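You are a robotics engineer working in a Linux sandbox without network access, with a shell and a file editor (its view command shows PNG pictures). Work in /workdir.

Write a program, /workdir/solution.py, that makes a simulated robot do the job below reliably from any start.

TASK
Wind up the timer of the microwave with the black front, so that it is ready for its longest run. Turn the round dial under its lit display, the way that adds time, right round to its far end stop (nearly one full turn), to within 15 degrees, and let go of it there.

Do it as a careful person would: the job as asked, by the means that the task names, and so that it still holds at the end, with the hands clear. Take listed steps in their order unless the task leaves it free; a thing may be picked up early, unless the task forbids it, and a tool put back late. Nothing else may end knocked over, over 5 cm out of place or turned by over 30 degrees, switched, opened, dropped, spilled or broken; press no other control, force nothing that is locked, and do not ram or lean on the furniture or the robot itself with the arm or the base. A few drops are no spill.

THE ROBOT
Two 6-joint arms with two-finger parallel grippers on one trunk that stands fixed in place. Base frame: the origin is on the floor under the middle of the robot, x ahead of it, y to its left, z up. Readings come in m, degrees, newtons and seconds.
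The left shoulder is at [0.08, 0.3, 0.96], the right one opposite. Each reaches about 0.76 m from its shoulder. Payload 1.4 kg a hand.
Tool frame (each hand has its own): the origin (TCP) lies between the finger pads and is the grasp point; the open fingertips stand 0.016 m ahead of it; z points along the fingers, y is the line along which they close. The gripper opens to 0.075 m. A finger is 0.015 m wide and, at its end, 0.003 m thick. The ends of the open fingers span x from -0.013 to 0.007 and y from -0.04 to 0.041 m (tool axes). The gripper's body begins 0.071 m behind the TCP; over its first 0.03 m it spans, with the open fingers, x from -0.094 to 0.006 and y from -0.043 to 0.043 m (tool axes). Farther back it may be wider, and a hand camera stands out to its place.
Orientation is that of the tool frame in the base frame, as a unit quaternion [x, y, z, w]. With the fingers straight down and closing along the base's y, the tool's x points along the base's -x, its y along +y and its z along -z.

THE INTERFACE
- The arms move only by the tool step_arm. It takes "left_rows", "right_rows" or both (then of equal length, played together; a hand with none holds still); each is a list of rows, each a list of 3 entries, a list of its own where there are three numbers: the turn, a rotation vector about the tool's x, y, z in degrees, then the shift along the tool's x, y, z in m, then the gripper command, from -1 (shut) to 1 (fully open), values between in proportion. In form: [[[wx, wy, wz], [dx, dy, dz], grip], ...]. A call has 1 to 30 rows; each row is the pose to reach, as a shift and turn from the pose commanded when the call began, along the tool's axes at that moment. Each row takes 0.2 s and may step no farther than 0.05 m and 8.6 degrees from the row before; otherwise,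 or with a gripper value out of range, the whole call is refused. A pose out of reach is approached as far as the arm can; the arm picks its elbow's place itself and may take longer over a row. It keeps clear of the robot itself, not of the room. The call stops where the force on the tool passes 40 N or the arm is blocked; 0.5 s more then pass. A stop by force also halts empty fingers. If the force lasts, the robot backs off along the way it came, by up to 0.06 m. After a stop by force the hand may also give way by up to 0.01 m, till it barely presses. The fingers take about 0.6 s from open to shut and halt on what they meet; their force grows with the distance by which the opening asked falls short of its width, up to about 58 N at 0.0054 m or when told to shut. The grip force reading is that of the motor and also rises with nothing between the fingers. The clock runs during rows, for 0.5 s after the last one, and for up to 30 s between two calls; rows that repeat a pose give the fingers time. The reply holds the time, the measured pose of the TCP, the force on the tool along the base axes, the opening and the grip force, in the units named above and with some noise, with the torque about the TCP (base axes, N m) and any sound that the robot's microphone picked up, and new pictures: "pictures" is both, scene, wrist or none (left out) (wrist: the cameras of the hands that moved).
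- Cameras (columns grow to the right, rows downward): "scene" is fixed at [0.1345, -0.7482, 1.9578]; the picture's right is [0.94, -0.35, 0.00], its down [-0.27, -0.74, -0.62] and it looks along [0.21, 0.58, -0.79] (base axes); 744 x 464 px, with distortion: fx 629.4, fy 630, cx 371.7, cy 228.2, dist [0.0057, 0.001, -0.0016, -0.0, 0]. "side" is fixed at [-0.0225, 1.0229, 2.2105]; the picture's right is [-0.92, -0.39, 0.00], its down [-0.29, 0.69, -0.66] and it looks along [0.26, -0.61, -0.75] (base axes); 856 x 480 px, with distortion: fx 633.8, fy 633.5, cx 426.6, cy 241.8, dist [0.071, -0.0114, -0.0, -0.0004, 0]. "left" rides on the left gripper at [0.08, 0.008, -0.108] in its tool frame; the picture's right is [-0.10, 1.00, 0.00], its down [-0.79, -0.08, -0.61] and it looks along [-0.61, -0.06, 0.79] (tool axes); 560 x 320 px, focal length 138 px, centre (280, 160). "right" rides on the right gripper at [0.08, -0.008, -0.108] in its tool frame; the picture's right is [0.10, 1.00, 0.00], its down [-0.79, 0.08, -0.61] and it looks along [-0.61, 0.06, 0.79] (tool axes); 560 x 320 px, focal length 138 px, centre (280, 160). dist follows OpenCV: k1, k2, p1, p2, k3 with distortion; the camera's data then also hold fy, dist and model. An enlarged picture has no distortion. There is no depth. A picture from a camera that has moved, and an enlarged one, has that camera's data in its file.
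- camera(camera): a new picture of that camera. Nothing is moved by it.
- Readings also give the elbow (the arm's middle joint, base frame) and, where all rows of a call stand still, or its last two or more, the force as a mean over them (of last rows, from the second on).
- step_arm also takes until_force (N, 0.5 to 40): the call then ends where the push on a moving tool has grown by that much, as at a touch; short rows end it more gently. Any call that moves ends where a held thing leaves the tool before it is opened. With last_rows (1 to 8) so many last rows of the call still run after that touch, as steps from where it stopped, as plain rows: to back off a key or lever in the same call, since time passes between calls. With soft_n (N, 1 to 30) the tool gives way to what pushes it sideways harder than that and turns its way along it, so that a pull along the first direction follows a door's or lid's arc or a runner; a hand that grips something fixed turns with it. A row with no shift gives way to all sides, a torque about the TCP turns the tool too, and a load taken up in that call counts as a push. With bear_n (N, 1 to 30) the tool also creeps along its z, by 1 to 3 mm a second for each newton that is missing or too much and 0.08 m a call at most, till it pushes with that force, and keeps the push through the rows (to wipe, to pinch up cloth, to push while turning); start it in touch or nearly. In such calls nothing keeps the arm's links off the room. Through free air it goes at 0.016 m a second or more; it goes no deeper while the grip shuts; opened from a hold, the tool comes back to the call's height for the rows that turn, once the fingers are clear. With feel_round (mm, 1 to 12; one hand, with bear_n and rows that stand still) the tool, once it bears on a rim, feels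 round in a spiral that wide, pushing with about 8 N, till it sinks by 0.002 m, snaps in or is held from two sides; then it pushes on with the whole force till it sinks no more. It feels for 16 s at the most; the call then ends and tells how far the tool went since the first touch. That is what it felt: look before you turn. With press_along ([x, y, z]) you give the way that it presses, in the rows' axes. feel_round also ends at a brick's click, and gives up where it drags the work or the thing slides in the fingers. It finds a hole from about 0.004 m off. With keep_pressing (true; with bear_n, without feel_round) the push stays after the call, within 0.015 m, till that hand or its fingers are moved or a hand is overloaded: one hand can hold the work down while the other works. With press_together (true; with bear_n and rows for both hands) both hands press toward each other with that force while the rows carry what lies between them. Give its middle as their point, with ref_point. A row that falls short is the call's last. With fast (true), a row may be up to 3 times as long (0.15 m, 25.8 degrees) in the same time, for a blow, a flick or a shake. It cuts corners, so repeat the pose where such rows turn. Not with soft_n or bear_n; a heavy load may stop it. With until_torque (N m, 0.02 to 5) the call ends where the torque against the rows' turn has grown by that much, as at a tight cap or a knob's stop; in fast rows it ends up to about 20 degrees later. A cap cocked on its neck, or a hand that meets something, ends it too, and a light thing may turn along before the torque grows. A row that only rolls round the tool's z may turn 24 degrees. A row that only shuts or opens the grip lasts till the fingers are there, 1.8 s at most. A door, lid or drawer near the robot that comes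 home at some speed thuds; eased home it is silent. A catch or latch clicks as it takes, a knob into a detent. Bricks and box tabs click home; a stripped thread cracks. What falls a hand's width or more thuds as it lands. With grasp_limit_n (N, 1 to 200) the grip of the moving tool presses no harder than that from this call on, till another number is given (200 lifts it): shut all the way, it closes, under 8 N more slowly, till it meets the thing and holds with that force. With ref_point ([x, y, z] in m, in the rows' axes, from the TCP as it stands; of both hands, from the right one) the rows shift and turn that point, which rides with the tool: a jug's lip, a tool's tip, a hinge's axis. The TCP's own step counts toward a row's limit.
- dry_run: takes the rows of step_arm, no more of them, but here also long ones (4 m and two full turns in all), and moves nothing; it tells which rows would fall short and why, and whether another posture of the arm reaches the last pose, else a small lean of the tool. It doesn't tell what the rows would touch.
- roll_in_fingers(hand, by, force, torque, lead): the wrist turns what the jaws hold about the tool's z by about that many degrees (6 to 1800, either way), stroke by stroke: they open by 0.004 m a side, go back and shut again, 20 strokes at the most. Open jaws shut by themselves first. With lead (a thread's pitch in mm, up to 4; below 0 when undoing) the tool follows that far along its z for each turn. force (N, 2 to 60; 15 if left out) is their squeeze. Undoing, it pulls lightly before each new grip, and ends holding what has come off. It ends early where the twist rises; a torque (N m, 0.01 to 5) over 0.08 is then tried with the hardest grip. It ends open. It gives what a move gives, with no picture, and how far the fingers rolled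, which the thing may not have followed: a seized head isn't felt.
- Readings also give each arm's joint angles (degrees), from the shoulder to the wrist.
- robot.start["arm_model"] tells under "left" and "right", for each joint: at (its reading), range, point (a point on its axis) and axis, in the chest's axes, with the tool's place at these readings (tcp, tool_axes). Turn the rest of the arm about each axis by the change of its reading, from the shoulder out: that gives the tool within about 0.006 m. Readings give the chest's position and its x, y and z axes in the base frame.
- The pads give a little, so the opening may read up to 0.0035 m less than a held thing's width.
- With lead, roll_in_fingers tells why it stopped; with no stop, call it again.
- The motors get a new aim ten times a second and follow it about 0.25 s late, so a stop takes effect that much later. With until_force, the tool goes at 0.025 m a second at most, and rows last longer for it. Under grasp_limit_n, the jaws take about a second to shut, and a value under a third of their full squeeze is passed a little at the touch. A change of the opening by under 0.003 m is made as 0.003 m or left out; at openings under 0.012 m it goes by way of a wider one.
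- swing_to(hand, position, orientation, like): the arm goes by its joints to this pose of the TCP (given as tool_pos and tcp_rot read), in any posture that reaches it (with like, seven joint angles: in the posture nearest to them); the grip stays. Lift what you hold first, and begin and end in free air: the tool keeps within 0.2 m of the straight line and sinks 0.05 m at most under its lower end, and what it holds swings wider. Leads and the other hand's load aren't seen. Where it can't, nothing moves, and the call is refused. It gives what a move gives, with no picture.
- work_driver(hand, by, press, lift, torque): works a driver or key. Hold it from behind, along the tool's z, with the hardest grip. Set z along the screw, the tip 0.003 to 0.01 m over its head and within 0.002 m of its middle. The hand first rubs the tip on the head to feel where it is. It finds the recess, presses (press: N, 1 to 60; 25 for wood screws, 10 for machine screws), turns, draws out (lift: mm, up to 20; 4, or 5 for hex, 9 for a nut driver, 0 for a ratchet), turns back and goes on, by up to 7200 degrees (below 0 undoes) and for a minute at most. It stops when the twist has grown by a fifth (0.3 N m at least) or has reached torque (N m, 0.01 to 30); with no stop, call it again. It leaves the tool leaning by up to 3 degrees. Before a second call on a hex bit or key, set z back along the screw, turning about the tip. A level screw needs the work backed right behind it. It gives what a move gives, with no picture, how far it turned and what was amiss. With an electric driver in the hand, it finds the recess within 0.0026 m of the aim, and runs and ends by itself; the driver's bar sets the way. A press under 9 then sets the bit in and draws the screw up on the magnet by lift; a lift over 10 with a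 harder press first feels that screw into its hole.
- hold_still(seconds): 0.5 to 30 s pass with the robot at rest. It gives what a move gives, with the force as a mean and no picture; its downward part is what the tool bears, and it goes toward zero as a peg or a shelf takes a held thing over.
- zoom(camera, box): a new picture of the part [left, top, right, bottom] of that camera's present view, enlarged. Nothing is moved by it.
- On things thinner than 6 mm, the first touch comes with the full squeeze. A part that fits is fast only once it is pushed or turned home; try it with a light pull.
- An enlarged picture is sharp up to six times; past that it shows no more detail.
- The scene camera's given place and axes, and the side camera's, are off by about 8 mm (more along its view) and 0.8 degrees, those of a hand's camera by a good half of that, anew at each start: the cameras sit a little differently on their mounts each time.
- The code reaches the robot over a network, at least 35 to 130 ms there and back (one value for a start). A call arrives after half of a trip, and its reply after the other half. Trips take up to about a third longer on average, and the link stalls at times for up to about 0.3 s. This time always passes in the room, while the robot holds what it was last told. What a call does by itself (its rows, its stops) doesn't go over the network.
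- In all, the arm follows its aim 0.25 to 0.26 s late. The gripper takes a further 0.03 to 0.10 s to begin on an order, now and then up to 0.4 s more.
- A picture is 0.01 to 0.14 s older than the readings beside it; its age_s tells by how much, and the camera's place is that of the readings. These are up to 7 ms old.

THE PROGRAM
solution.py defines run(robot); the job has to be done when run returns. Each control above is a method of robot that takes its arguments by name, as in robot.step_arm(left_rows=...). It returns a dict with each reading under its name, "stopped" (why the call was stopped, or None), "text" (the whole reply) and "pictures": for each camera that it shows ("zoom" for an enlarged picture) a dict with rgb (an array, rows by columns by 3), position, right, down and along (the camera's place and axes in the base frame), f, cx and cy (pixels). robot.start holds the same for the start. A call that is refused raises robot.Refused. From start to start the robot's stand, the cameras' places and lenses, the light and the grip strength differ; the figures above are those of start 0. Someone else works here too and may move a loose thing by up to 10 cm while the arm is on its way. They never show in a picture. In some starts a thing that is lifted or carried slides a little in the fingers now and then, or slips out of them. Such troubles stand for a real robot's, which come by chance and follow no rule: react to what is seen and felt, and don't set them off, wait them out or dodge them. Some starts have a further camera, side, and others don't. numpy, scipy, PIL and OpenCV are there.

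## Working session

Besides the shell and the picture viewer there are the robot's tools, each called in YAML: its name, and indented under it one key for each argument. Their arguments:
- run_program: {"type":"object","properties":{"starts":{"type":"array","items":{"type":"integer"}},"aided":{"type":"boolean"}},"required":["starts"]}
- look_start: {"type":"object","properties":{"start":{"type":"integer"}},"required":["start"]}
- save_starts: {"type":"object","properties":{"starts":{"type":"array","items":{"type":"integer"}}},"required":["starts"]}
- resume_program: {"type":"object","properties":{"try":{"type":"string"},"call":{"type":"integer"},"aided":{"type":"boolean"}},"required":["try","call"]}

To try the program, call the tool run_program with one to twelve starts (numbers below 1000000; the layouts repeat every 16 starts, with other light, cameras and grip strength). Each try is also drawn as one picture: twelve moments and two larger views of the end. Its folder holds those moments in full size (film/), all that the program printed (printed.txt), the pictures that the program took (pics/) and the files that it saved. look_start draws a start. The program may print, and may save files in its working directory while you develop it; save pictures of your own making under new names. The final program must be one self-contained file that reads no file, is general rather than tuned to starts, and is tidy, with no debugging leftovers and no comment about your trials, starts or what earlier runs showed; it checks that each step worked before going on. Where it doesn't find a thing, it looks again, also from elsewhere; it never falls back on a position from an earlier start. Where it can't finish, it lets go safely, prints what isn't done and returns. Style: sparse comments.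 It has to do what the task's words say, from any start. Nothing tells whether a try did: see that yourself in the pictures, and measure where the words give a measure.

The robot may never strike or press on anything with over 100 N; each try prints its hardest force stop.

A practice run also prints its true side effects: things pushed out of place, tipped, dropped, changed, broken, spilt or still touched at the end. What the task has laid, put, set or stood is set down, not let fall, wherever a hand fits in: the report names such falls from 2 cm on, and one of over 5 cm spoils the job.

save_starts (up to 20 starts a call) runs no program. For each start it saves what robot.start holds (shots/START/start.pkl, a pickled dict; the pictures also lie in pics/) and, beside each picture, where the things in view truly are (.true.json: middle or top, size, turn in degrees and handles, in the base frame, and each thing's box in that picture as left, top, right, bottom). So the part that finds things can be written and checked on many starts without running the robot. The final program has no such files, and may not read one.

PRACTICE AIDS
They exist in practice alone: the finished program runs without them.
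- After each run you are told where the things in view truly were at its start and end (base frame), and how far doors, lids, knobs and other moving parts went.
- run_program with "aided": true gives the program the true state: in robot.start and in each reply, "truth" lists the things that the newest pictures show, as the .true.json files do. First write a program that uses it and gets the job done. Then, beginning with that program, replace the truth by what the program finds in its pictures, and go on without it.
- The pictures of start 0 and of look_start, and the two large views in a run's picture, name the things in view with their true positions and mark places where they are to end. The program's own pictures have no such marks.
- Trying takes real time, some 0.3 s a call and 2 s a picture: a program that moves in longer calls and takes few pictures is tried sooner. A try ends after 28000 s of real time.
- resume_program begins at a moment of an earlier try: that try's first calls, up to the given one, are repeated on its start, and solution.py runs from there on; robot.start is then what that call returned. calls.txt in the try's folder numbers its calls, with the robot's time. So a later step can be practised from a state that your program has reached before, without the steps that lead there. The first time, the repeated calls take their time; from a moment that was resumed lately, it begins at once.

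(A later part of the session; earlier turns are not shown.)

```bash
cd /workdir && cat dev.py && ls && ls runs
```

```text
"""Wind the microwave's time dial clockwise to its end stop.

The lit display tells where the dial is. The arm's readings are too coarse to grip by, so the
hand camera, calibrated on the fingertips, guides each grip and reads the dial's pointer after
each stroke.
"""
import cv2
import numpy as np
from scipy import ndimage
from scipy.optimize import least_squares
from scipy.spatial.transform import Rotation

np.set_printoptions(suppress=True)  # DEV
def log(*a): print(*a, file=open("dev.txt", "a"))  # DEV
AHEAD = np.array([1.0, 0.0, 0.0])
UP = np.array([0.0, 0.0, 1.0])

# The microwave's panel (m, degrees).
FACE_RADIUS = 0.0198
DIAL_HEIGHT = 0.019
DIAL_WIDTH = 0.042
DIAL_BELOW_DISPLAY = 0.091
DIGITS_HIGH, DIGITS_WIDE = 0.0061, 0.0182  # standard deviations of the lit area
NEARLY_A_TURN = 316

# The gripper, in its tool frame (m).
TIP_CORNER = np.array([0.0055, 0.0, 0.016])
TIP_THICKNESS = 0.003
WRIST_OFFSET = 0.044
GRIP_POINT = np.array([-0.002, 0.0, 0.005])  # where the middle of the dial's face is held

OPEN, SHUT = 1.0, -1.0
GRIP_FORCE = 25
STOP_TORQUES = (0.3, 0.4, 0.5, 0.6)  # the next is tried after a stroke that gained nothing
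NEAR_GAP, CLEAR_GAP, FAR_GAP = 0.03, 0.05, 0.14
ROLL_FROM, ROLL_TO = 5.0, 97.0  # keeps the hand from sweeping low beside the microwave
MAX_STROKES = 14


class Unfinished(Exception):
    pass


# Geometry

def unit(v):
    return v / np.linalg.norm(v, axis=-1, keepdims=True)


def wrapped(degrees):
    return (degrees + 180) % 360 - 180


def panel_axes(normal):
    """Right and up on the panel, for a normal that points into it."""
    right = unit(np.cross(normal, UP))
    return np.array([right, np.cross(right, normal)])


def spokes(normal, degrees):
    """Directions on the panel, clockwise from twelve o'clock."""
    angles = np.radians(degrees)
    return np.column_stack([np.sin(angles), np.cos(angles)]) @ panel_axes(normal)


def facing(normal, roll=0.0, dip=0.0):
    """Tool orientation along the normal; at roll 0 the hand camera is underneath."""
    right, up = panel_axes(normal)
    level = Rotation.from_matrix(np.column_stack([-up, -right, normal]))
    return level * Rotation.from_euler("YZ", [dip, roll], degrees=True)


def camera_axes(pic):
    return np.array([pic["right"], pic["down"], pic["along"]])


def project(pic, points):
    local = (points - pic["position"]) @ camera_axes(pic).T
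    flat = local[..., :2] / np.maximum(local[..., 2:], 1e-3)
    return pic["f"] * flat + [pic["cx"] - 0.5, pic["cy"] - 0.5]


def rays(pic, pixels):
    flat = (np.asarray(pixels, float) - [pic["cx"] - 0.5, pic["cy"] - 0.5]) / pic["f"]
    return unit(flat @ camera_axes(pic)[:2] + pic["along"])


def on_plane(pic, directions, point, normal):
    reach = (point - pic["position"]) @ normal / (directions @ normal)
    return pic["position"] + directions * reach[..., None]


# Seeing

def grey(pic, blur):
    return ndimage.gaussian_filter(pic["rgb"].astype(np.float32).mean(2), blur)


def cyan(pic, blur):
    rgb = pic["rgb"].astype(np.float32)
    return ndimage.gaussian_filter(np.maximum(rgb[..., 1:].min(2) - 1.15 * rgb[..., 0], 0), blur)


def sample(pic, image, points):
    pixels = project(pic, points).astype(np.float32)
    return cv2.remap(image, pixels, None, cv2.INTER_LINEAR, borderMode=cv2.BORDER_REPLICATE)


def zoom(robot, camera, pixel, half_height):
    height, width = robot.start["pictures"][camera]["rgb"].shape[:2]
    size = np.array([width, height])
    half = size * np.clip(half_height / height, 1 / 12, 1 / 3)
    middle = np.clip(pixel, half, size - half)
    box = np.round(np.r_[middle - half, middle + half]).astype(int).tolist()
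    return robot.zoom(camera=camera, box=box)["pictures"]["zoom"]


def glows(pic):
    glow = cyan(pic, 2.0)
    peaks = np.argwhere((glow == ndimage.maximum_filter(glow, 61)) & (glow > 3))
    return [peak[::-1] for peak in sorted(peaks, key=lambda peak: -glow[tuple(peak)])[:3]]


def display_in(pic):
    """Middle of the lit digits, placed in depth by their size, or None."""
    glow = cyan(pic, 1.5)
    glow -= np.median(glow)
    if glow.max() < 12:
        return None
    strong = glow > 0.25 * glow.max()
    labels, count = ndimage.label(ndimage.maximum_filter(strong, 21))
    labels *= strong
    best = 1 + np.argmax(ndimage.sum(glow, labels, range(1, count + 1)))
    hull = cv2.convexHull(np.argwhere(labels == best)[:, ::-1].astype(np.int32))
    window = cv2.fillConvexPoly(np.zeros(glow.shape, np.uint8), hull, 1) > 0
    image = grey(pic, 0.6)
    dark, bright = np.percentile(image[window], [20, 97])
    lit = np.argwhere(window & (image > dark + 0.6 * (bright - dark)))[:, ::-1]
    if len(lit) < 100 or bright - dark < 50:
        return None
    directions = rays(pic, lit)
    if (directions @ AHEAD).min() < 0.1:
        return None
    points = on_plane(pic, directions, pic["position"] + AHEAD, AHEAD)
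    _, high, wide = np.sqrt(abs(np.linalg.eigvalsh(np.cov(points.T))))
    scales = high / DIGITS_HIGH, wide / DIGITS_WIDE
    log("   display", round(glow.max()), len(lit), round(scales[0] / scales[1], 3))  # DEV
    if min(scales) < 0.8 * max(scales):
        return None
    return pic["position"] + (points.mean(0) - pic["position"]) / max(scales)


def dial_under_display(robot, camera):
    """Rough place of the dial's face from one camera, or None."""
    for pixel in glows(robot.camera(camera=camera)["pictures"][camera]):
        display = display_in(zoom(robot, camera, pixel, 54))
        if display is not None:
            log("coarse", camera, np.round((display - DIAL_BELOW_DISPLAY * UP - DIAL_HEIGHT * AHEAD) * 1000))  # DEV
            return display - DIAL_BELOW_DISPLAY * UP - DIAL_HEIGHT * AHEAD
    return None


def bright_disc(pic, guess, normal):
    """Middle of the most disc-like bright thing of about the dial's size near the guess."""
    step = 0.0006
    span = np.arange(-0.055, 0.055, step)
    grid = guess + np.stack(np.meshgrid(span, span), -1) @ panel_axes(normal)
    flat = np.log(sample(pic, grey(pic, 1.0), grid) + 20)
    slope_y, slope_x = np.gradient(ndimage.gaussian_filter(flat, 1.3))
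    slope = np.hypot(slope_x, slope_y) + 0.03
    y, x = np.mgrid[-46:47, -46:47]
    radius = np.hypot(x, y) + 1e-6
    found = []
    for scale in np.arange(0.8, 1.25, 0.03):
        ring = np.exp(-0.5 * ((radius - scale * FACE_RADIUS / step) / 1.2) ** 2)
        ring /= -ring.sum() * radius
        score = (cv2.filter2D(slope_x / slope, -1, ring * x)
                 + cv2.filter2D(slope_y / slope, -1, ring * y))
        point = grid[np.unravel_index(score.argmax(), score.shape)]
        found.append((score.max(), pic["position"] + (point - pic["position"]) / scale))
    return max(found, key=lambda item: item[0])[1]


def rim_rays(pic, face, normal, directions, band):
    """Rays to the outermost clear fall in brightness near the expected rim."""
    radii = FACE_RADIUS + np.arange(-band, band, 0.0001)
    grid = face + spokes(normal, directions)[:, None] * radii[:, None]
    polar = np.sqrt(sample(pic, grey(pic, 0.7), grid))
    fall = -ndimage.gaussian_filter(polar, (1, 2), order=(0, 1), mode="nearest")
    steepest = fall.max(1)
    peaks = (fall == ndimage.maximum_filter1d(fall, 5, 1)) & (fall >= 0.5 * steepest[:, None])
    outermost = (peaks * np.arange(len(radii))).argmax(1)
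    clear = np.flatnonzero(steepest > 0.04)
    return unit(grid[clear, outermost[clear]] - pic["position"])


def fit_rim(pic, face, normal, tilt):
    """Middle and axis of a circle fitted to the dial's rim, or None; tilt frees the axis."""
    axes = panel_axes(normal)
    # On the camera's side the dial's shiny flank blurs the rim.
    directions = np.degrees(np.arctan2(*axes @ (pic["position"] - face))) + np.arange(32, 329, 2)

    def circle(x):
        return x[:3], unit(normal + x[3:] @ axes) if tilt else normal

    def misses_mm(x, edge):
        middle, axis = circle(x)
        radii = np.linalg.norm(on_plane(pic, edge, middle, axis) - middle, axis=1)
        return 1000 * (radii - FACE_RADIUS)

    x = np.r_[face, 0, 0] if tilt else face
    for band in (0.003, 0.0015):
        edge = rim_rays(pic, *circle(x), directions, band)
        if len(edge) < 0.5 * len(directions):
            return None
        x = least_squares(misses_mm, x, args=(edge,), loss="cauchy", f_scale=0.3, x_scale="jac").x
    share = np.count_nonzero(abs(misses_mm(x, edge)) < 0.6) / len(directions)
    log("   rim", round(share, 2), np.round(x[:3] * 1000, 1), np.round(np.degrees(circle(x)[1][1:]), 1) if tilt else "")  # DEV
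    return circle(x) if share > 0.65 and np.linalg.norm(x[3:]) < 0.3 else None


def pointer_in(pic, face, normal):
    """Angle of the raised white mark, clockwise from twelve o'clock, or None."""
    degrees = np.arange(360)
    radii = np.linspace(0.009, 0.016, 15)
    line = face - 0.002 * normal + spokes(normal, degrees)[:, None] * radii[:, None]
    across = spokes(normal, degrees + 90)[:, None]
    image = grey(pic, 1.0)
    left, *middle, right = (sample(pic, image, line + mm / 1000 * across).mean(1)
                            for mm in (-2.5, -0.8, 0, 0.8, 2.5))
    ridge = np.mean(middle, 0) - np.maximum(left, right)
    ridge = ndimage.gaussian_filter1d(ridge, 1.5, mode="wrap")
    angle = int(ridge.argmax())
    rival = np.roll(ridge, -angle)[20:-20].max()
    log("   pointer", angle, round(ridge[angle], 1), round(rival, 1))  # DEV
    return angle if ridge[angle] > max(20, 3 * rival) else None


def finger_peaks(dark):
    """Top points of the large dark shapes that rise from the picture's lower edge."""
    solid = cv2.morphologyEx(dark.astype(np.uint8), cv2.MORPH_OPEN, np.ones((5, 5), np.uint8))
    _, labels, stats, _ = cv2.connectedComponentsWithStats(solid)
    peaks = []
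    for label in np.unique(labels[-1][labels[-1] > 0]):
        top = stats[label, cv2.CC_STAT_TOP]
        if stats[label, cv2.CC_STAT_AREA] > 2000 and top > 0:
            peaks.append([np.nonzero(labels[top:top + 4] == label)[1].mean(), top])
    return sorted(peaks)


def camera_shift(pic, tips):
    """How far the hand camera sits from its given place, by the two fingertips, or None."""
    image = grey(pic, 1.0)
    shifts = []
    for level in np.geomspace(*(1 + np.percentile(image, [3, 80])), 24):
        peaks = finger_peaks(image < level)
        if len(peaks) != 2:
            continue
        across = np.array([np.eye(3) - np.outer(ray, ray) for ray in rays(pic, peaks)])
        wanted = np.einsum("nij,nj->ni", across, tips - pic["position"]).ravel()
        shift, miss, *_ = np.linalg.lstsq(across.reshape(6, 3), wanted, rcond=None)
        if np.sqrt(miss.sum()) < 0.0015 and np.linalg.norm(shift) < 0.03:
            shifts.append(shift)
    groups = [[b for b in shifts if np.linalg.norm(a - b) < 0.0008] for a in shifts]
    agreeing = max(groups, key=len, default=[])
    if agreeing: log("   shift(cam axes)", np.round(camera_axes(pic) @ np.mean(agreeing, 0) * 1000, 1), len(agreeing), len(shifts))  # DEV
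    return np.mean(agreeing, 0) if len(agreeing) >= 4 else None


# Moving

class Arm:
    def __init__(self, robot, side):
        self.robot, self.side = robot, side
        self.readings = robot.start
        self.grip = OPEN
        self.raised = False
        self.aim = position, rotation = self.pose()
        self.shoulder = np.add(robot.start["chest position"],
                               robot.start["arm_model"][side]["point"][0])
        self.lens = robot.start["pictures"][side]
        self.mount = rotation.inv().apply(
            np.vstack([self.lens["position"] - position, camera_axes(self.lens)]))
        self.mount_shift = np.zeros(3)

    def read(self, name):
        return np.array(self.readings[f"{self.side}_{name}"])

    def pose(self):
        return self.read("tool_pos"), Rotation.from_quat(self.read("tcp_rot"))

    def step(self, position, rotation, pace=0.03, turn_pace=8.0, **options):
        """Go straight to a pose; returns why the arm stopped early, if it did."""
        back = self.aim[1].inv()
        shift = back.apply(position - self.aim[0])
        turn = (back * rotation).as_rotvec(degrees=True)
        length = max(np.linalg.norm(shift) / pace, np.linalg.norm(turn) / turn_pace)
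        count = min(30, 1 + int(length))
        rows = [[(turn * part).tolist(), (shift * part).tolist(), self.grip]
                for part in np.arange(1, count + 1) / count]
        self.readings = self.robot.step_arm(**{f"{self.side}_rows": rows}, **options)
        stopped = self.readings["stopped"]
        log("     t", self.readings["time_s"], "p", np.round(self.pose()[0] * 1000, 1), "lag", np.round((self.pose()[0] - position) * 1000, 1), "j6", self.read("joint angles")[6], "F", self.read("ft_force"), "M", self.read("moment"), "w", self.read("width"), self.read("grip_force"), (stopped or "")[:60], *[l for l in self.readings["text"].split("\n") if "heard" in l])  # DEV
        # Where the arm stops or falls short, the robot takes the pose reached as its new aim.
        now, turned = self.pose()
        fell_short = (np.linalg.norm(position - now) > 0.022
                      or (rotation * turned.inv()).magnitude() > np.radians(5))
        self.aim = (now, turned) if stopped or fell_short else (position, rotation)
        if fell_short and not stopped: log("FELL SHORT")  # DEV
        return stopped

    def move(self, position, rotation, **options):
        stopped = self.step(position, rotation, **options)
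        if stopped:
            raise Unfinished(f"the arm did not get through ({stopped})")

    def settle(self, position, rotation, nudges):
        """Nudge the soft arm until its readings show the pose; False if it meets something."""
        for _ in range(nudges):
            now, turned = self.pose()
            turn = rotation * turned.inv()
            if turn.magnitude() < np.radians(1.5):
                if np.linalg.norm(position - now) < 0.002:
                    break
                turn = Rotation.identity()
            if self.step(self.aim[0] + 0.85 * (position - now), turn * self.aim[1], pace=0.006):
                return False
        return True

    def set_grip(self, grip):
        self.grip = grip
        self.step(*self.aim, grasp_limit_n=GRIP_FORCE)
        return float(self.read("width"))

    def to_lookout(self, dip):
        """Hold the hand high and close to the robot, facing the space between the arms."""
        if not self.raised:
            position, rotation = self.pose()
            self.move(position - 0.01 * AHEAD + 0.07 * UP, rotation)
            self.move(position + 0.22 * UP, facing(AHEAD, dip=45))
            self.raised = True
        heading = unit(np.array([1.0, -0.45 * np.sign(self.shoulder[1]), 0.0]))
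        self.move(self.shoulder + 0.38 * heading + 0.35 * UP, facing(heading, dip=dip))

    def look(self, point, radius):
        """Enlarged hand picture of what lies within the radius of a point."""
        position, rotation = self.pose()
        offset, right, down, along = rotation.apply(self.mount)
        shift = rotation.apply(self.mount_shift)
        eye = position + offset + shift
        view = dict(self.lens, position=eye, right=right, down=down, along=along)
        half_height = view["f"] * radius / ((point - eye) @ along)
        pic = zoom(self.robot, self.side, project(view, point), half_height)
        return dict(pic, position=pic["position"] + shift)

    def calibrate_camera(self):
        for dip in (24, 31, 17, 8, -10):
            self.to_lookout(dip)
            position, rotation = self.pose()
            half = np.array([0, (self.read("width") + TIP_THICKNESS) / 2, 0])
            tips = position + rotation.apply([TIP_CORNER - half, TIP_CORNER + half])
            shift = camera_shift(self.look(tips.mean(0), 0.036), tips)
            if shift is not None:
                self.mount_shift += rotation.inv().apply(shift)
                return
            log("RETRY tips")  # DEV
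        raise Unfinished("the hand camera does not show the fingertips")


class Winder:
    def __init__(self, robot):
        self.robot = robot
        self.arms = {side: Arm(robot, side) for side in ("right", "left")}
        self.arm = None
        self.face = None
        self.axis = AHEAD
        self.drift = np.zeros(3)
        self.at_panel = False

    def hold_pose(self, roll, gap):
        rotation = facing(self.axis, roll)
        return self.face - gap * self.axis - rotation.apply(GRIP_POINT), rotation

    def way_to_dial(self):
        position, rotation = self.arm.pose()
        return self.face - position - rotation.apply(GRIP_POINT)

    def stroke_end(self):
        position, rotation = self.arm.aim
        roll = Rotation.from_euler("z", ROLL_TO - ROLL_FROM, degrees=True)
        return position + self.drift, rotation * roll

    def see(self, radius=0.04, tilt=False):
        """Renew the dial's place from the hand camera; gives the picture, or None."""
        pic = self.arm.look(self.face, radius)
        for guess in (bright_disc(pic, self.face, self.axis), self.face):
            dial = fit_rim(pic, guess, self.axis, tilt)
            if dial is not None:
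                self.face, self.axis = dial
                log("   way in tool", np.round(self.arm.pose()[1].inv().apply(self.way_to_dial()) * 1000, 1))  # DEV
                return pic
        log("RETRY see")  # DEV
        return None

    def locate(self):
        for camera in ("scene", "side"):
            if camera in self.robot.start["pictures"]:
                face = dial_under_display(self.robot, camera)
                if face is not None:
                    return face
        for arm in self.arms.values():
            for dip in (30, 12):
                arm.to_lookout(dip)
                face = dial_under_display(self.robot, arm.side)
                if face is not None:
                    return face
        raise Unfinished("no camera shows the lit display")

    def approach(self):
        rough = self.locate()
        arm = self.arm = self.arms["left" if rough[1] > WRIST_OFFSET else "right"]
        arm.calibrate_camera()
        closer = dial_under_display(self.robot, arm.side)
        if closer is not None and np.linalg.norm(closer - rough) > 0.1:
            log("RETRY disagreement")  # DEV
            rough = closer
        for back, rise, roll in ((0, 0.03, ROLL_TO), (0.03, 0.07, 70), (0.03, 0.12, 20)):
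            arm.move(rough - (FAR_GAP + back) * AHEAD + rise * UP, facing(AHEAD, roll))
            self.face = dial_under_display(self.robot, arm.side)
            if self.face is not None and self.see(radius=0.05):
                return
        raise Unfinished("the hand camera does not show the dial under the display")

    def square_up(self):
        """Measure the dial's axis from views on two sides."""
        self.at_panel = True
        axes = []
        for roll, gap in ((ROLL_TO, 0.08), (50, 0.06), (75, 0.06), (30, 0.08)):
            self.arm.move(*self.hold_pose(roll, gap))
            if self.see(tilt=True):
                axes.append(self.axis)
            if len(axes) == 2:
                self.axis = unit(sum(axes))
                return
        raise Unfinished("the dial's rim is not clear enough to aim at")

    def line_up(self):
        self.arm.move(*self.hold_pose(ROLL_FROM, CLEAR_GAP))
        gap = NEAR_GAP
        for tolerance in np.linspace(0.004, 0.008, 6):
            self.arm.settle(*self.hold_pose(ROLL_FROM, gap), nudges=4)
            if not self.see():
                gap += 0.012
            elif np.linalg.norm(self.way_to_dial() - gap * self.axis) < tolerance:
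                return
        raise Unfinished("the hand could not be lined up with the dial")

    def rehearse(self):
        """Make one stroke in the air, to learn how the hand strays from the axis as it rolls."""
        self.line_up()
        before = self.way_to_dial()
        self.arm.move(*self.stroke_end(), turn_pace=5.0)
        if self.see():
            self.drift = self.way_to_dial() - before
        log("drift", np.round(self.drift * 1000, 1))  # DEV

    def read_pointer(self):
        for roll, gap in ((ROLL_TO, CLEAR_GAP), (104, 0.035), (75, 0.07), (ROLL_TO, 0.1)):
            self.arm.move(*self.hold_pose(roll, gap))
            pic = self.see()
            angle = pointer_in(pic, self.face, self.axis) if pic else None
            if angle is not None:
                return angle
            log("RETRY pointer")  # DEV
        raise Unfinished("the dial's pointer cannot be read")

    def stroke(self, torque):
        """Grip, turn and let go; gives how far the hand rolled and whether the torque ended it."""
        arm = self.arm
        rolled, stopped = 0.0, None
        self.line_up()
        arrived = arm.settle(*self.hold_pose(ROLL_FROM, 0), nudges=2)
        if arrived and abs(arm.set_grip(SHUT) - DIAL_WIDTH) < 0.008:
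            before = arm.pose()[1]
            stopped = arm.step(*self.stroke_end(), turn_pace=3.2, until_torque=torque)
            rolled = (before.inv() * arm.pose()[1]).as_rotvec(degrees=True)[2]
            keep = self.face; log("   in grip:"); self.see(); self.face = keep  # DEV
        else: log("RETRY grip")  # DEV
        self.let_go(CLEAR_GAP)
        return rolled, "torque" in (stopped or "")

    def let_go(self, gap):
        """Open the fingers and draw straight back to that gap from the dial."""
        arm = self.arm
        for _ in range(3):
            if arm.grip == OPEN and arm.read("width") > DIAL_WIDTH + 0.015:
                break
            arm.set_grip(OPEN)
        back = gap - self.way_to_dial() @ self.axis
        if back > 0:
            arm.move(arm.aim[0] - back * self.axis, arm.aim[1], pace=0.012)

    def wind(self):
        """Turn until the dial resists near a full turn; gives its angle from the zero mark."""
        pointer = self.read_pointer()
        wound = pointer if abs(wrapped(pointer)) > 15 else 0
        idle = 0
        for _ in range(MAX_STROKES):
            rolled, resisted = self.stroke(STOP_TORQUES[idle])
            gained = wrapped(self.read_pointer() - pointer)
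            pointer += gained
            wound += gained
            log("STROKE rolled", round(rolled), resisted, "gained", gained, "wound", wound)  # DEV
            if wound >= NEARLY_A_TURN and (resisted or rolled > gained + 20):
                return wound
            idle = 0 if gained > 10 else idle + 1
            if idle == len(STOP_TORQUES):
                break
        raise Unfinished(f"the dial stands at {wound} degrees and its end stop was not felt")

    def withdraw(self):
        if self.at_panel:
            self.let_go(FAR_GAP)


def run(robot):
    winder = Winder(robot)
    try:
        winder.approach()
        winder.square_up()
        winder.rehearse()
        print(f"The timer is wound to its end stop, {winder.wind()} degrees round.")
    except (Unfinished, robot.Refused) as trouble:
        print(f"Not done: the timer is not wound to its end stop, because {trouble}.")
    try:
        winder.withdraw()
    except (Unfinished, robot.Refused) as trouble:
        print(f"Not done: the hand is not fully clear of the microwave, because {trouble}.")
dev.py
kin.py
ov.png
ov.py
pics
rect.py
runs
s.png
sheet.py
shots
solution.py
start0
summ.sh
t1.py
t2.py
t3.py
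t4.py
t5.py
vis.py
002_start0
002_start1
003_start0
003_start14
003_start3
003_start4
003_start6
003_start9
004_start6
005_start6
006_start0
006_start3
006_start6
006_start9
```

```bash
cd /workdir && cat summ.sh; bash summ.sh 006; cat runs/006*/dev.txt | head -150
```

```text
for d in runs/$1*; do echo "== $d $(cat $d/printed.txt | tail -1)"; grep -E "coarse|shift|drift|STROKE|RETRY|FELL|pointer" $d/dev.txt | sed 's/  */ /g; s/STROKE rolled/S/; s/(cam axes)//' | tr '\n' ';'; echo; done
== runs/006_start0 The timer is wound to its end stop, 331 degrees round.
coarse scene [ 590. -14. 1073.]; shift [-3.1 -1.4 0.7] 3 3;RETRY tips; shift [-3.4 -1.6 0.8] 8 11;coarse right [ 602. -12. 1045.];coarse right [ 617. -10. 1051.];drift [-3.5 -1. -6. ]; pointer 1 56.9 -1.0; pointer 91 90.4 0.3;S 91 False gained 90 wound 90; pointer 182 135.3 0.1;S 91 False gained 91 wound 181; pointer 273 119.1 -0.1;S 92 False gained 91 wound 272; pointer 332 110.7 1.1;S 62 True gained 59 wound 331;
== runs/006_start3 The timer is wound to its end stop, 329 degrees round.
coarse scene [ 661. 47. 1059.]; shift [2.8 4.5 5.8] 5 5;coarse left [ 658. 36. 1075.];coarse left [ 641. 53. 1073.];drift [-9.3 -5. -5.8]; pointer 359 94.7 -1.0; pointer 89 106.8 -0.8;S 91 False gained 90 wound 90; pointer 178 130.1 -0.4;S 91 False gained 89 wound 179; pointer 269 134.4 -0.6;S 92 False gained 91 wound 270; pointer 328 124.5 -0.5;S 65 True gained 59 wound 329;
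== runs/006_start6 The timer is wound to its end stop, 329 degrees round.
coarse scene [ 702. -17. 1059.]; shift [-2.7 -2.7 8.3] 9 11;coarse right [ 702. -5. 1107.];coarse right [ 667. -5. 1094.];drift [-6. -1.7 -5.2]; pointer 3 24.4 -0.6; pointer 91 84.2 0.5;S 91 False gained 88 wound 88; pointer 181 133.3 0.9;S 92 False gained 90 wound 178; pointer 273 117.2 0.4;S 91 False gained 92 wound 270; pointer 332 89.8 -1.1;S 62 True gained 59 wound 329;
== runs/006_start9 The timer is wound to its end stop, 329 degrees round.
coarse scene [ 706. -51. 1052.]; shift [ 2.2 -1.5 6.6] 6 8;coarse right [ 706. -77. 1022.];coarse right [ 720. -53. 1027.];drift [ -0.8 2.5 -11.2]; pointer 358 63.0 -1.7;RETRY see; pointer 87 111.0 0.1;S 92 False gained 89 wound 89;RETRY see; pointer 177 141.9 0.1;S 92 False gained 90 wound 179;RETRY see; pointer 268 121.4 0.2;S 92 False gained 91 wound 270; pointer 327 119.5 0.4;S 62 True gained 59 wound 329;
   display 76 1351 1.024
coarse scene [ 590.  -14. 1073.]
     t 1.4 p [ 293.4 -303.4  949.1] lag [-1.7 -0.8 -5.3] j6 -0.4 F [ 0.1 -0.2 -3.6] M [ 0.01 -0.04 -0.07] w 0.075 0.0 
     t 3.3 p [ 304.1 -302.2 1099.2] lag [-1.   0.4 -5.2] j6 -0.6 F [-0.8  1.8 -3.7] M [-0.02  0.14 -0.07] w 0.075 0.0 
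     t 5.7 p [ 404.9 -146.3 1267.6] lag [-1.7 -2.3 -1.4] j6 0.5 F [-2.8 -2.2 -6.4] M [ 0.06 -0.05 -0.01] w 0.075 0.0 
   shift(cam axes) [-3.1 -1.4  0.7] 3 3
RETRY tips
     t 6.5 p [ 405.7 -145.1 1268.7] lag [-0.9 -1.1 -0.3] j6 0.3 F [-3.6 -1.3 -8.3] M [ 0.02 -0.09 -0.06] w 0.075 0.1 
   shift(cam axes) [-3.4 -1.6  0.8] 8 11
   display 57 686 1.026
coarse right [ 602.  -12. 1045.]
     t 10.2 p [ 449.4  -15.  1108.5] lag [-0.1 -1.1  5. ] j6 96.6 F [0.  0.1 2.8] M [-0.05  0.08 -0.04] w 0.075 0.1 
   display 59 1406 0.993
coarse right [ 617.  -10. 1051.]
   rim 1.0 [ 617.7   -9.3 1046. ] 
   way in tool [  0.4 -63.8 162.9]
     t 11.8 p [ 527.4   -7.6 1045.6] lag [-5.3 -0.3 -0.6] j6 96.4 F [-6.2 -3.6  1.9] M [-0.07  0.02 -0.06] w 0.075 0.0 
   rim 1.0 [ 619.7  -13.5 1048.3] [-0.  -0.9]
   way in tool [-3.6  3.6 87.3]
     t 13.8 p [ 552.2  -10.5 1043.4] lag [-2.5  1.5 -4.6] j6 51.0 F [-1.4 -0.6 -3.6] M [ 0.12 -0.08 -0.05] w 0.075 0.0 
   rim 0.97 [ 619.5  -13.1 1051. ] [0.8 0.1]
   way in tool [-6.   5.1 62.2]
     t 15.9 p [ 563.6  -16.5 1051.5] lag [-0.9 -3.2  2.2] j6 5.6 F [-2.1 -3.7  2.3] M [0.01 0.06 0.03] w 0.075 0.0 
     t 17.2 p [ 578.9   -9.2 1051.6] lag [-3.4  1.2  4.2] j6 5.6 F [-4.6 -3.7 -1.3] M [ 0.07 -0.04 -0.05] w 0.075 0.0 
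     t 18.2 p [ 584.3  -13.  1048. ] lag [-2.8  0.8  2.6] j6 5.5 F [-4.3 -2.7  0. ] M [ 0.02  0.01 -0.06] w 0.075 0.0 
   rim 0.99 [ 620.1  -10.8 1052.8] 
   way in tool [-2.7  2.5 30.8]
     t 22.7 p [ 585.7  -12.8 1053.2] lag [-1.4  1.   7.8] j6 97.2 F [-1.1  0.1  1.6] M [-0.08  0.04  0.  ] w 0.075 0.1 
   rim 1.0 [ 618.   -13.4 1049.8] 
   way in tool [ 0.6 -3.4 27.3]
drift [-3.5 -1.  -6. ]
     t 23.6 p [ 564.   -11.3 1040.1] lag [  1.    0.5 -10.3] j6 97.2 F [ 5.9  3.5 -1.5] M [-0.04  0.07  0.02] w 0.075 0.1 
   rim 1.0 [ 617.3  -11.7 1050.2] 
   way in tool [ 2.6 11.5 48. ]
   pointer 1 56.9 -1.0
     t 26.6 p [ 561.4  -14.3 1053. ] lag [-0.9 -2.4  4.4] j6 5.8 F [-3.1 -3.1 -0.2] M [ 0.11 -0.06  0.  ] w 0.075 0.1 
     t 28.0 p [ 577.7   -9.1 1048.4] lag [-2.4  0.6  3.7] j6 5.8 F [-4.7 -2.6  0. ] M [ 0.1  -0.05 -0.05] w 0.075 0.0 
     t 28.8 p [ 581.2  -11.6 1048.4] lag [-2.8  0.4  3.7] j6 5.7 F [-5.6 -3.5 -0.6] M [ 0.06 -0.04 -0.04] w 0.075 0.2 
   rim 0.99 [ 620.2  -11.  1052.5] 
   way in tool [-2.2  0.8 34. ]
     t 29.7 p [ 584.3  -10.4 1051. ] lag [-3.1  1.1  4.3] j6 5.7 F [-4.7 -3.1 -0.3] M [ 0.11 -0.07 -0.01] w 0.075 0.0 
   rim 0.98 [ 620.3  -10.9 1052.9] 
   way in tool [-0.  -0.5 31. ]
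     t 31.4 p [ 610.1  -11.  1049.8] lag [-3.6  0.8  3.2] j6 5.6 F [-6.4 -4.   0.2] M [ 0.05 -0.01 -0.06] w 0.075 0.1 
     t 32.1 p [ 614.7  -11.1 1051.6] lag [-3.4  0.5  4. ] j6 5.6 F [-6.4 -4.3 -0.8] M [ 0.06 -0.09 -0.04] w 0.075 0.0 
     t 34.7 p [ 615.6  -11.3 1051.5] lag [-2.5  0.3  3.9] j6 5.3 F [-3.9 -3.  -0.7] M [ 0.08 -0.09  0.02] w 0.0415 22.5 
     t 44.2 p [ 615.4  -12.9 1050.4] lag [ 0.7 -0.3  8.8] j6 96.5 F [8.2 3.8 0.1] M [-0.15 -0.2  -0.05] w 0.0415 22.5  heard: click, click, click
   in grip:
   rim 0.81 [ 616.4  -12.7 1051.2] 
   way in tool [ 2.3  0.8 -4. ]
     t 45.3 p [ 614.2  -12.8 1049.2] lag [-0.5 -0.2  7.6] j6 96.5 F [0.9 0.3 1.5] M [-0.07  0.1   0.01] w 0.075 0.1 
     t 46.9 p [ 568.9  -12.  1034.8] lag [ 3.1  0.9 -7.1] j6 96.7 F [ 5.5  2.8 -0.7] M [-0.09  0.09  0.05] w 0.075 0.0 
     t 47.6 p [ 565.3  -10.  1042.9] lag [ -0.   -0.7 -10.6] j6 96.7 F [-0.9 -1.8 -4.2] M [ 0.04 -0.09  0.04] w 0.075 0.0 
   rim 0.97 [ 617.7  -11.7 1049.8] 
   way in tool [ 0.6  8.1 47.2]
   pointer 91 90.4 0.3
STROKE rolled 91 False gained 90 wound 90
     t 50.8 p [ 562.2  -14.6 1050.8] lag [-0.5 -2.7  2.6] j6 5.6 F [-3.8 -3.5  1. ] M [0.04 0.01 0.01] w 0.075 0.0 
     t 51.9 p [ 577.3   -9.1 1049.8] lag [-2.8  0.4  3.9] j6 5.6 F [-5.3 -2.5 -1.2] M [ 0.08 -0.06 -0.02] w 0.075 0.1 
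     t 52.7 p [ 580.7  -11.8 1046.5] lag [-3.9 -0.   2.1] j6 5.6 F [-3.4 -2.5  0.2] M [ 0.05  0.02 -0.01] w 0.075 0.1 
     t 53.5 p [ 583.   -10.6 1050. ] lag [-3.3  1.2  4.3] j6 5.6 F [-4.3 -3.3  0. ] M [ 0.09 -0.03 -0.05] w 0.075 0.0 
     t 54.2 p [ 583.3  -10.8 1049.6] lag [-2.7  2.   5.5] j6 5.6 F [-3.3 -2.3  0.4] M [ 0.05  0.02 -0.05] w 0.075 0.1 
   rim 0.99 [ 620.1  -11.1 1052.5] 
   way in tool [-0.8 -0.3 31.8]
     t 55.9 p [ 609.5  -12.2 1049. ] lag [-3.5  0.7  4.2] j6 5.5 F [-7.  -4.6 -0.1] M [ 0.09 -0.02 -0.06] w 0.075 0.1 
     t 56.7 p [ 614.5  -11.  1049.3] lag [-3.3  0.8  3.1] j6 5.5 F [-6.3 -4.2 -0.5] M [ 0.06 -0.07 -0.04] w 0.075 0.1 
     t 59.2 p [ 615.1  -11.4 1049.8] lag [-2.7  0.4  3.6] j6 5.4 F [-3.1 -1.5  0.4] M [-0.07  0.02 -0.25] w 0.0415 23.9 
     t 67.2 p [ 614.6  -11.  1050.3] lag [ 0.3  1.9 10.1] j6 96.6 F [4.9 1.7 3.4] M [-0.1  -0.08 -0.02] w 0.0415 22.9  heard: click, click, click
   in grip:
   rim 0.83 [ 616.4  -12.2 1050.9] 
   way in tool [ 0.9  0.7 -3.2]
     t 68.3 p [ 614.7  -11.4 1050.8] lag [ 0.4  1.5 10.6] j6 96.5 F [1.6 2.  3.2] M [-0.07  0.07  0.07] w 0.075 0.1 
     t 69.8 p [ 567.5  -13.1 1032.4] lag [ 2.8  0.1 -8.1] j6 96.7 F [ 4.7  3.1 -2.8] M [-0.06  0.01  0.03] w 0.075 0.2 
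     t 70.6 p [ 564.8  -10.5 1039.9] lag [ -0.3  -1.  -13.2] j6 96.7 F [-2.8 -2.3 -2.1] M [ 0.01 -0.04  0.04] w 0.075 0.2 
   rim 1.0 [ 617.9  -11.6 1050. ] 
   way in tool [ 1.5 11.1 47.9]
   pointer 182 135.3 0.1
STROKE rolled 91 False gained 91 wound 181
     t 73.8 p [ 561.8  -13.7 1051.4] lag [-1.1 -1.9  3. ] j6 5.9 F [-2.2 -3.6  1.6] M [0.07 0.03 0.03] w 0.075 0.0 
     t 75.2 p [ 577.7  -10.5 1049.7] lag [-3.1 -0.3  4. ] j6 5.8 F [-8.4 -6.5  0.8] M [ 0.14 -0.05 -0.09] w 0.075 0.1 
     t 75.9 p [ 582.   -11.1 1047.9] lag [-3.1  0.1  3.4] j6 5.7 F [-3.  -2.2  1. ] M [ 0.04 -0.04 -0.02] w 0.075 0.0 
   rim 0.99 [ 620.3  -10.8 1052.4] 
   way in tool [-2.4  0.5 33.3]
     t 76.8 p [ 584.7  -10.3 1050.4] lag [-3.2  0.7  3.5] j6 5.7 F [-4.4 -3.5 -0.2] M [ 0.08 -0.05 -0.04] w 0.075 0.0 
   rim 0.98 [ 620.2  -11.  1052.6] 
   way in tool [-0.1 -0.8 30.5]
     t 78.5 p [ 611.1  -10.4 1051.4] lag [-2.7  1.1  4.4] j6 5.7 F [-5.7 -4.9 -0.3] M [ 0.07 -0.07 -0.05] w 0.075 0.1 
     t 79.3 p [ 614.6  -11.5 1050.5] lag [-2.6  0.4  4.1] j6 5.7 F [-6.5 -4.  -0.4] M [ 0.02 -0.05 -0.03] w 0.075 0.0 
     t 81.8 p [ 615.2  -11.4 1049.4] lag [-2.   0.5  3. ] j6 5.3 F [-3.7 -2.1  0.2] M [-0.08  0.1  -0.27] w 0.0415 22.4 
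     t 89.8 p [ 614.8  -10.3 1050.3] lag [1.  2.6 9.9] j6 96.4 F [2.2 1.1 2.1] M [-0.13 -0.1  -0.04] w 0.0415 22.1  heard: click, click, click
   in grip:
   rim 0.84 [ 615.9  -12.  1050.7] 
   way in tool [ 0.3  0.6 -3.9]
     t 90.9 p [ 613.9  -11.3 1047.1] lag [0.1 1.6 6.7] j6 96.9 F [1.2 0.4 1.5] M [-0.1   0.04  0.08] w 0.075 0.1 
     t 92.4 p [ 568.7  -12.8 1033. ] lag [ 3.7  0.5 -7.7] j6 97.0 F [ 5.4  3.  -0.1] M [-0.12  0.09  0.01] w 0.075 0.0 
     t 93.2 p [ 566.1  -10.4 1041.3] lag [  0.9  -1.  -11.9] j6 97.1 F [ 0.3 -1.4 -4.7] M [ 0.05 -0.1   0.07] w 0.075 0.0 
   rim 1.0 [ 617.6  -11.7 1050.9] 
   way in tool [ 1.3 10.9 46.2]
   pointer 273 119.1 -0.1
STROKE rolled 92 False gained 91 wound 272
     t 96.3 p [ 562.3  -14.1 1052.2] lag [-0.2 -2.1  3. ] j6 5.7 F [-2.1 -2.7  2.1] M [0.05 0.05 0.08] w 0.075 0.1 
     t 97.5 p [ 576.5  -10.4 1049.5] lag [-3.2 -0.4  2.9] j6 5.4 F [-5.8 -3.5 -0.3] M [ 0.05 -0.04  0.  ] w 0.075 0.2 
     t 98.2 p [ 581.1  -11.4 1048.5] lag [-3.8 -0.2  2.2] j6 5.4 F [-3.9 -3.   0.2] M [ 0.07 -0.05 -0.03] w 0.075 0.1 
   rim 0.97 [ 620.1  -10.8 1052.7] 
   way in tool [-2.   0.7 34. ]
     t 99.1 p [ 584.5  -10.4 1052.3] lag [-3.7  0.4  4. ] j6 5.4 F [-8.1 -5.  -1.3] M [ 0.11 -0.09 -0.07] w 0.075 0.0 
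   rim 0.98 [ 620.   -11.1 1052.4] 
   way in tool [ 1.9 -0.9 30.5]
     t 100.8 p [ 610.   -11.  1050.6] lag [-4.1  0.3  3.8] j6 5.4 F [-5.1 -3.  -0.3] M [ 0.05 -0.06 -0.07] w 0.075 0.1 
     t 101.6 p [ 615.3  -10.8 1049.8] lag [-3.1  0.4  3.1] j6 5.4 F [-5.5 -3.8 -0.1] M [ 0.09 -0.05 -0.05] w 0.075 0.0 
     t 104.1 p [ 616.4  -11.4 1050.1] lag [-2.  -0.2  3.4] j6 5.1 F [-5.  -2.6 -0.2] M [ 0.08 -0.12  0.12] w 0.0415 24.3 
     t 111.4 p [ 616.1  -11.2 1050.3] lag [1.2 1.1 9.6] j6 66.8 F [-1.7  0.3 -1.7] M [ 0.16 -0.03 -0.1 ] w 0.0415 22.3 stopped in row 22 (right hand): the torque grew by the amoun heard: click, click
   in grip:
   rim 0.8 [ 617.4  -13.2 1051.9] 
   way in tool [-0.4  0.7 -3.7]
     t 112.5 p [ 616.2  -11.3 1050.3] lag [ 0.1 -0.1  0. ] j6 66.9 F [0.1 0.7 0.2] M [ 0.01 -0.01 -0.01] w 0.075 0.0 
     t 114.0 p [ 567.6  -11.6 1044.6] lag [ 2.7 -0.  -6. ] j6 66.9 F [ 7.2  4.5 -1.4] M [-0.04  0.07  0.04] w 0.075 0.0 
     t 115.4 p [ 564.6  -10.1 1062.5] lag [-0.4 -0.6  9.4] j6 96.4 F [ 0.2 -0.8  2.1] M [-0.06 -0.01 -0.02] w 0.075 0.2 
   rim 0.99 [ 617.1  -11.1 1049. ] 
   way in tool [ -0.9 -13.6  47.4]
   pointer 332 110.7 1.1
STROKE rolled 62 True gained 59 wound 331
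     t 117.8 p [ 475.4  -10.5 1047.4] lag [ 2.8 -0.4 -6.3] j6 96.8 F [ 3.3  2.5 -1.3] M [-0.11  0.07  0.07] w 0.075 0.1 
   display 91 1923 0.981
coarse scene [ 661.   47. 1059.]
     t 1.5 p [388.6 302.3 949.6] lag [-0.2 -0.4 -5.7] j6 -0.2 F [-1.6 -0.1 -3. ] M [ 0.   -0.08 -0.01] w 0.0749 0.0 
     t 3.3 p [ 398.7  301.4 1104.6] lag [-0.1 -1.3 -0.7] j6 -0.3 F [4.8 0.3 5.4] M [ 0.01  0.12 -0.02] w 0.0749 0.0 
     t 5.5 p [ 405.4  146.1 1270.7] lag [-1.2  2.1  1.4] j6 0.3 F [-3.3  2.3 -7. ] M [-0.1  -0.1   0.03] w 0.0749 0.1 
   shift(cam axes) [2.8 4.5 5.8] 5 5
   display 49 670 1.002
coarse left [ 658.   36. 1075.]
     t 9.2 p [ 521.5   47.5 1094.9] lag [0.7 0.6 5.5] j6 -96.5 F [ 1.2 -1.   3.3] M [0.02 0.08 0.01] w 0.0749 0.1 
   display 56 1985 1.008
coarse left [ 641.   53. 1073.]
   rim 1.0 [ 648.5   39.8 1071.4] 
   way in tool [ -8.4 -23.2 121.9]
     t 10.7 p [ 560.2   42.2 1075.9] lag [-3.3  0.4  4.3] j6 -96.6 F [-4.7  3.8  0.2] M [-0.08  0.    0.01] w 0.0749 0.1 
   rim 0.99 [ 647.5   41.1 1071.1] [0.1 2.1]
   way in tool [ 0.3 -5.1 82.3]
     t 12.6 p [ 580.2   41.3 1065.7] lag [-2.4 -1.3 -1.7] j6 -52.2 F [-3.6  1.5 -0.6] M [ 0.03 -0.06  0.07] w 0.0749 0.0 
   rim 1.0 [ 647.9   40.7 1073. ] [2.2 2.2]
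   way in tool [-1.9  3.  62.9]
     t 14.6 p [ 593.9   37.1 1062.7] lag [ 0.8 -2.7 -6.2] j6 -7.0 F [ 1.7 -2.5 -2.3] M [ 0.04 -0.07  0.02] w 0.0749 0.0 
     t 15.8 p [ 606.3   42.4 1080.4] lag [-3.  -0.   5.6] j6 -7.0 F [-7.6  4.6 -0.8] M [-0.03 -0.11  0.1 ] w 0.0749 0.0 
     t 16.9 p [ 610.5   41.  1066. ] lag [-4.6  0.5  0.3] j6 -7.0 F [-3.8  3.1 -0.6] M [0.06 0.07 0.07] w 0.0749 0.1 
     t 17.7 p [ 613.5   39.3 1072.7] lag [-3.7 -0.6  3.9] j6 -7.0 F [-7.1  2.7 -2.2] M [-0.02 -0.1   0.06] w 0.0749 0.1 
     t 18.5 p [ 614.3   40.3 1072.4] lag [-2.5 -0.3  6.2] j6 -7.0 F [-1.8  0.2  0.5] M [0.08 0.02 0.05] w 0.0749 0.1 
   rim 0.96 [ 650.5   40.8 1074.3] 
   way in tool [ 1.7 -0.1 31.2]
     t 23.1 p [ 617.    43.2 1076.3] lag [ 0.2  2.6 10.1] j6 -98.4 F [0.4 0.9 1.7] M [-0.03  0.12  0.  ] w 0.0749 0.0 
```

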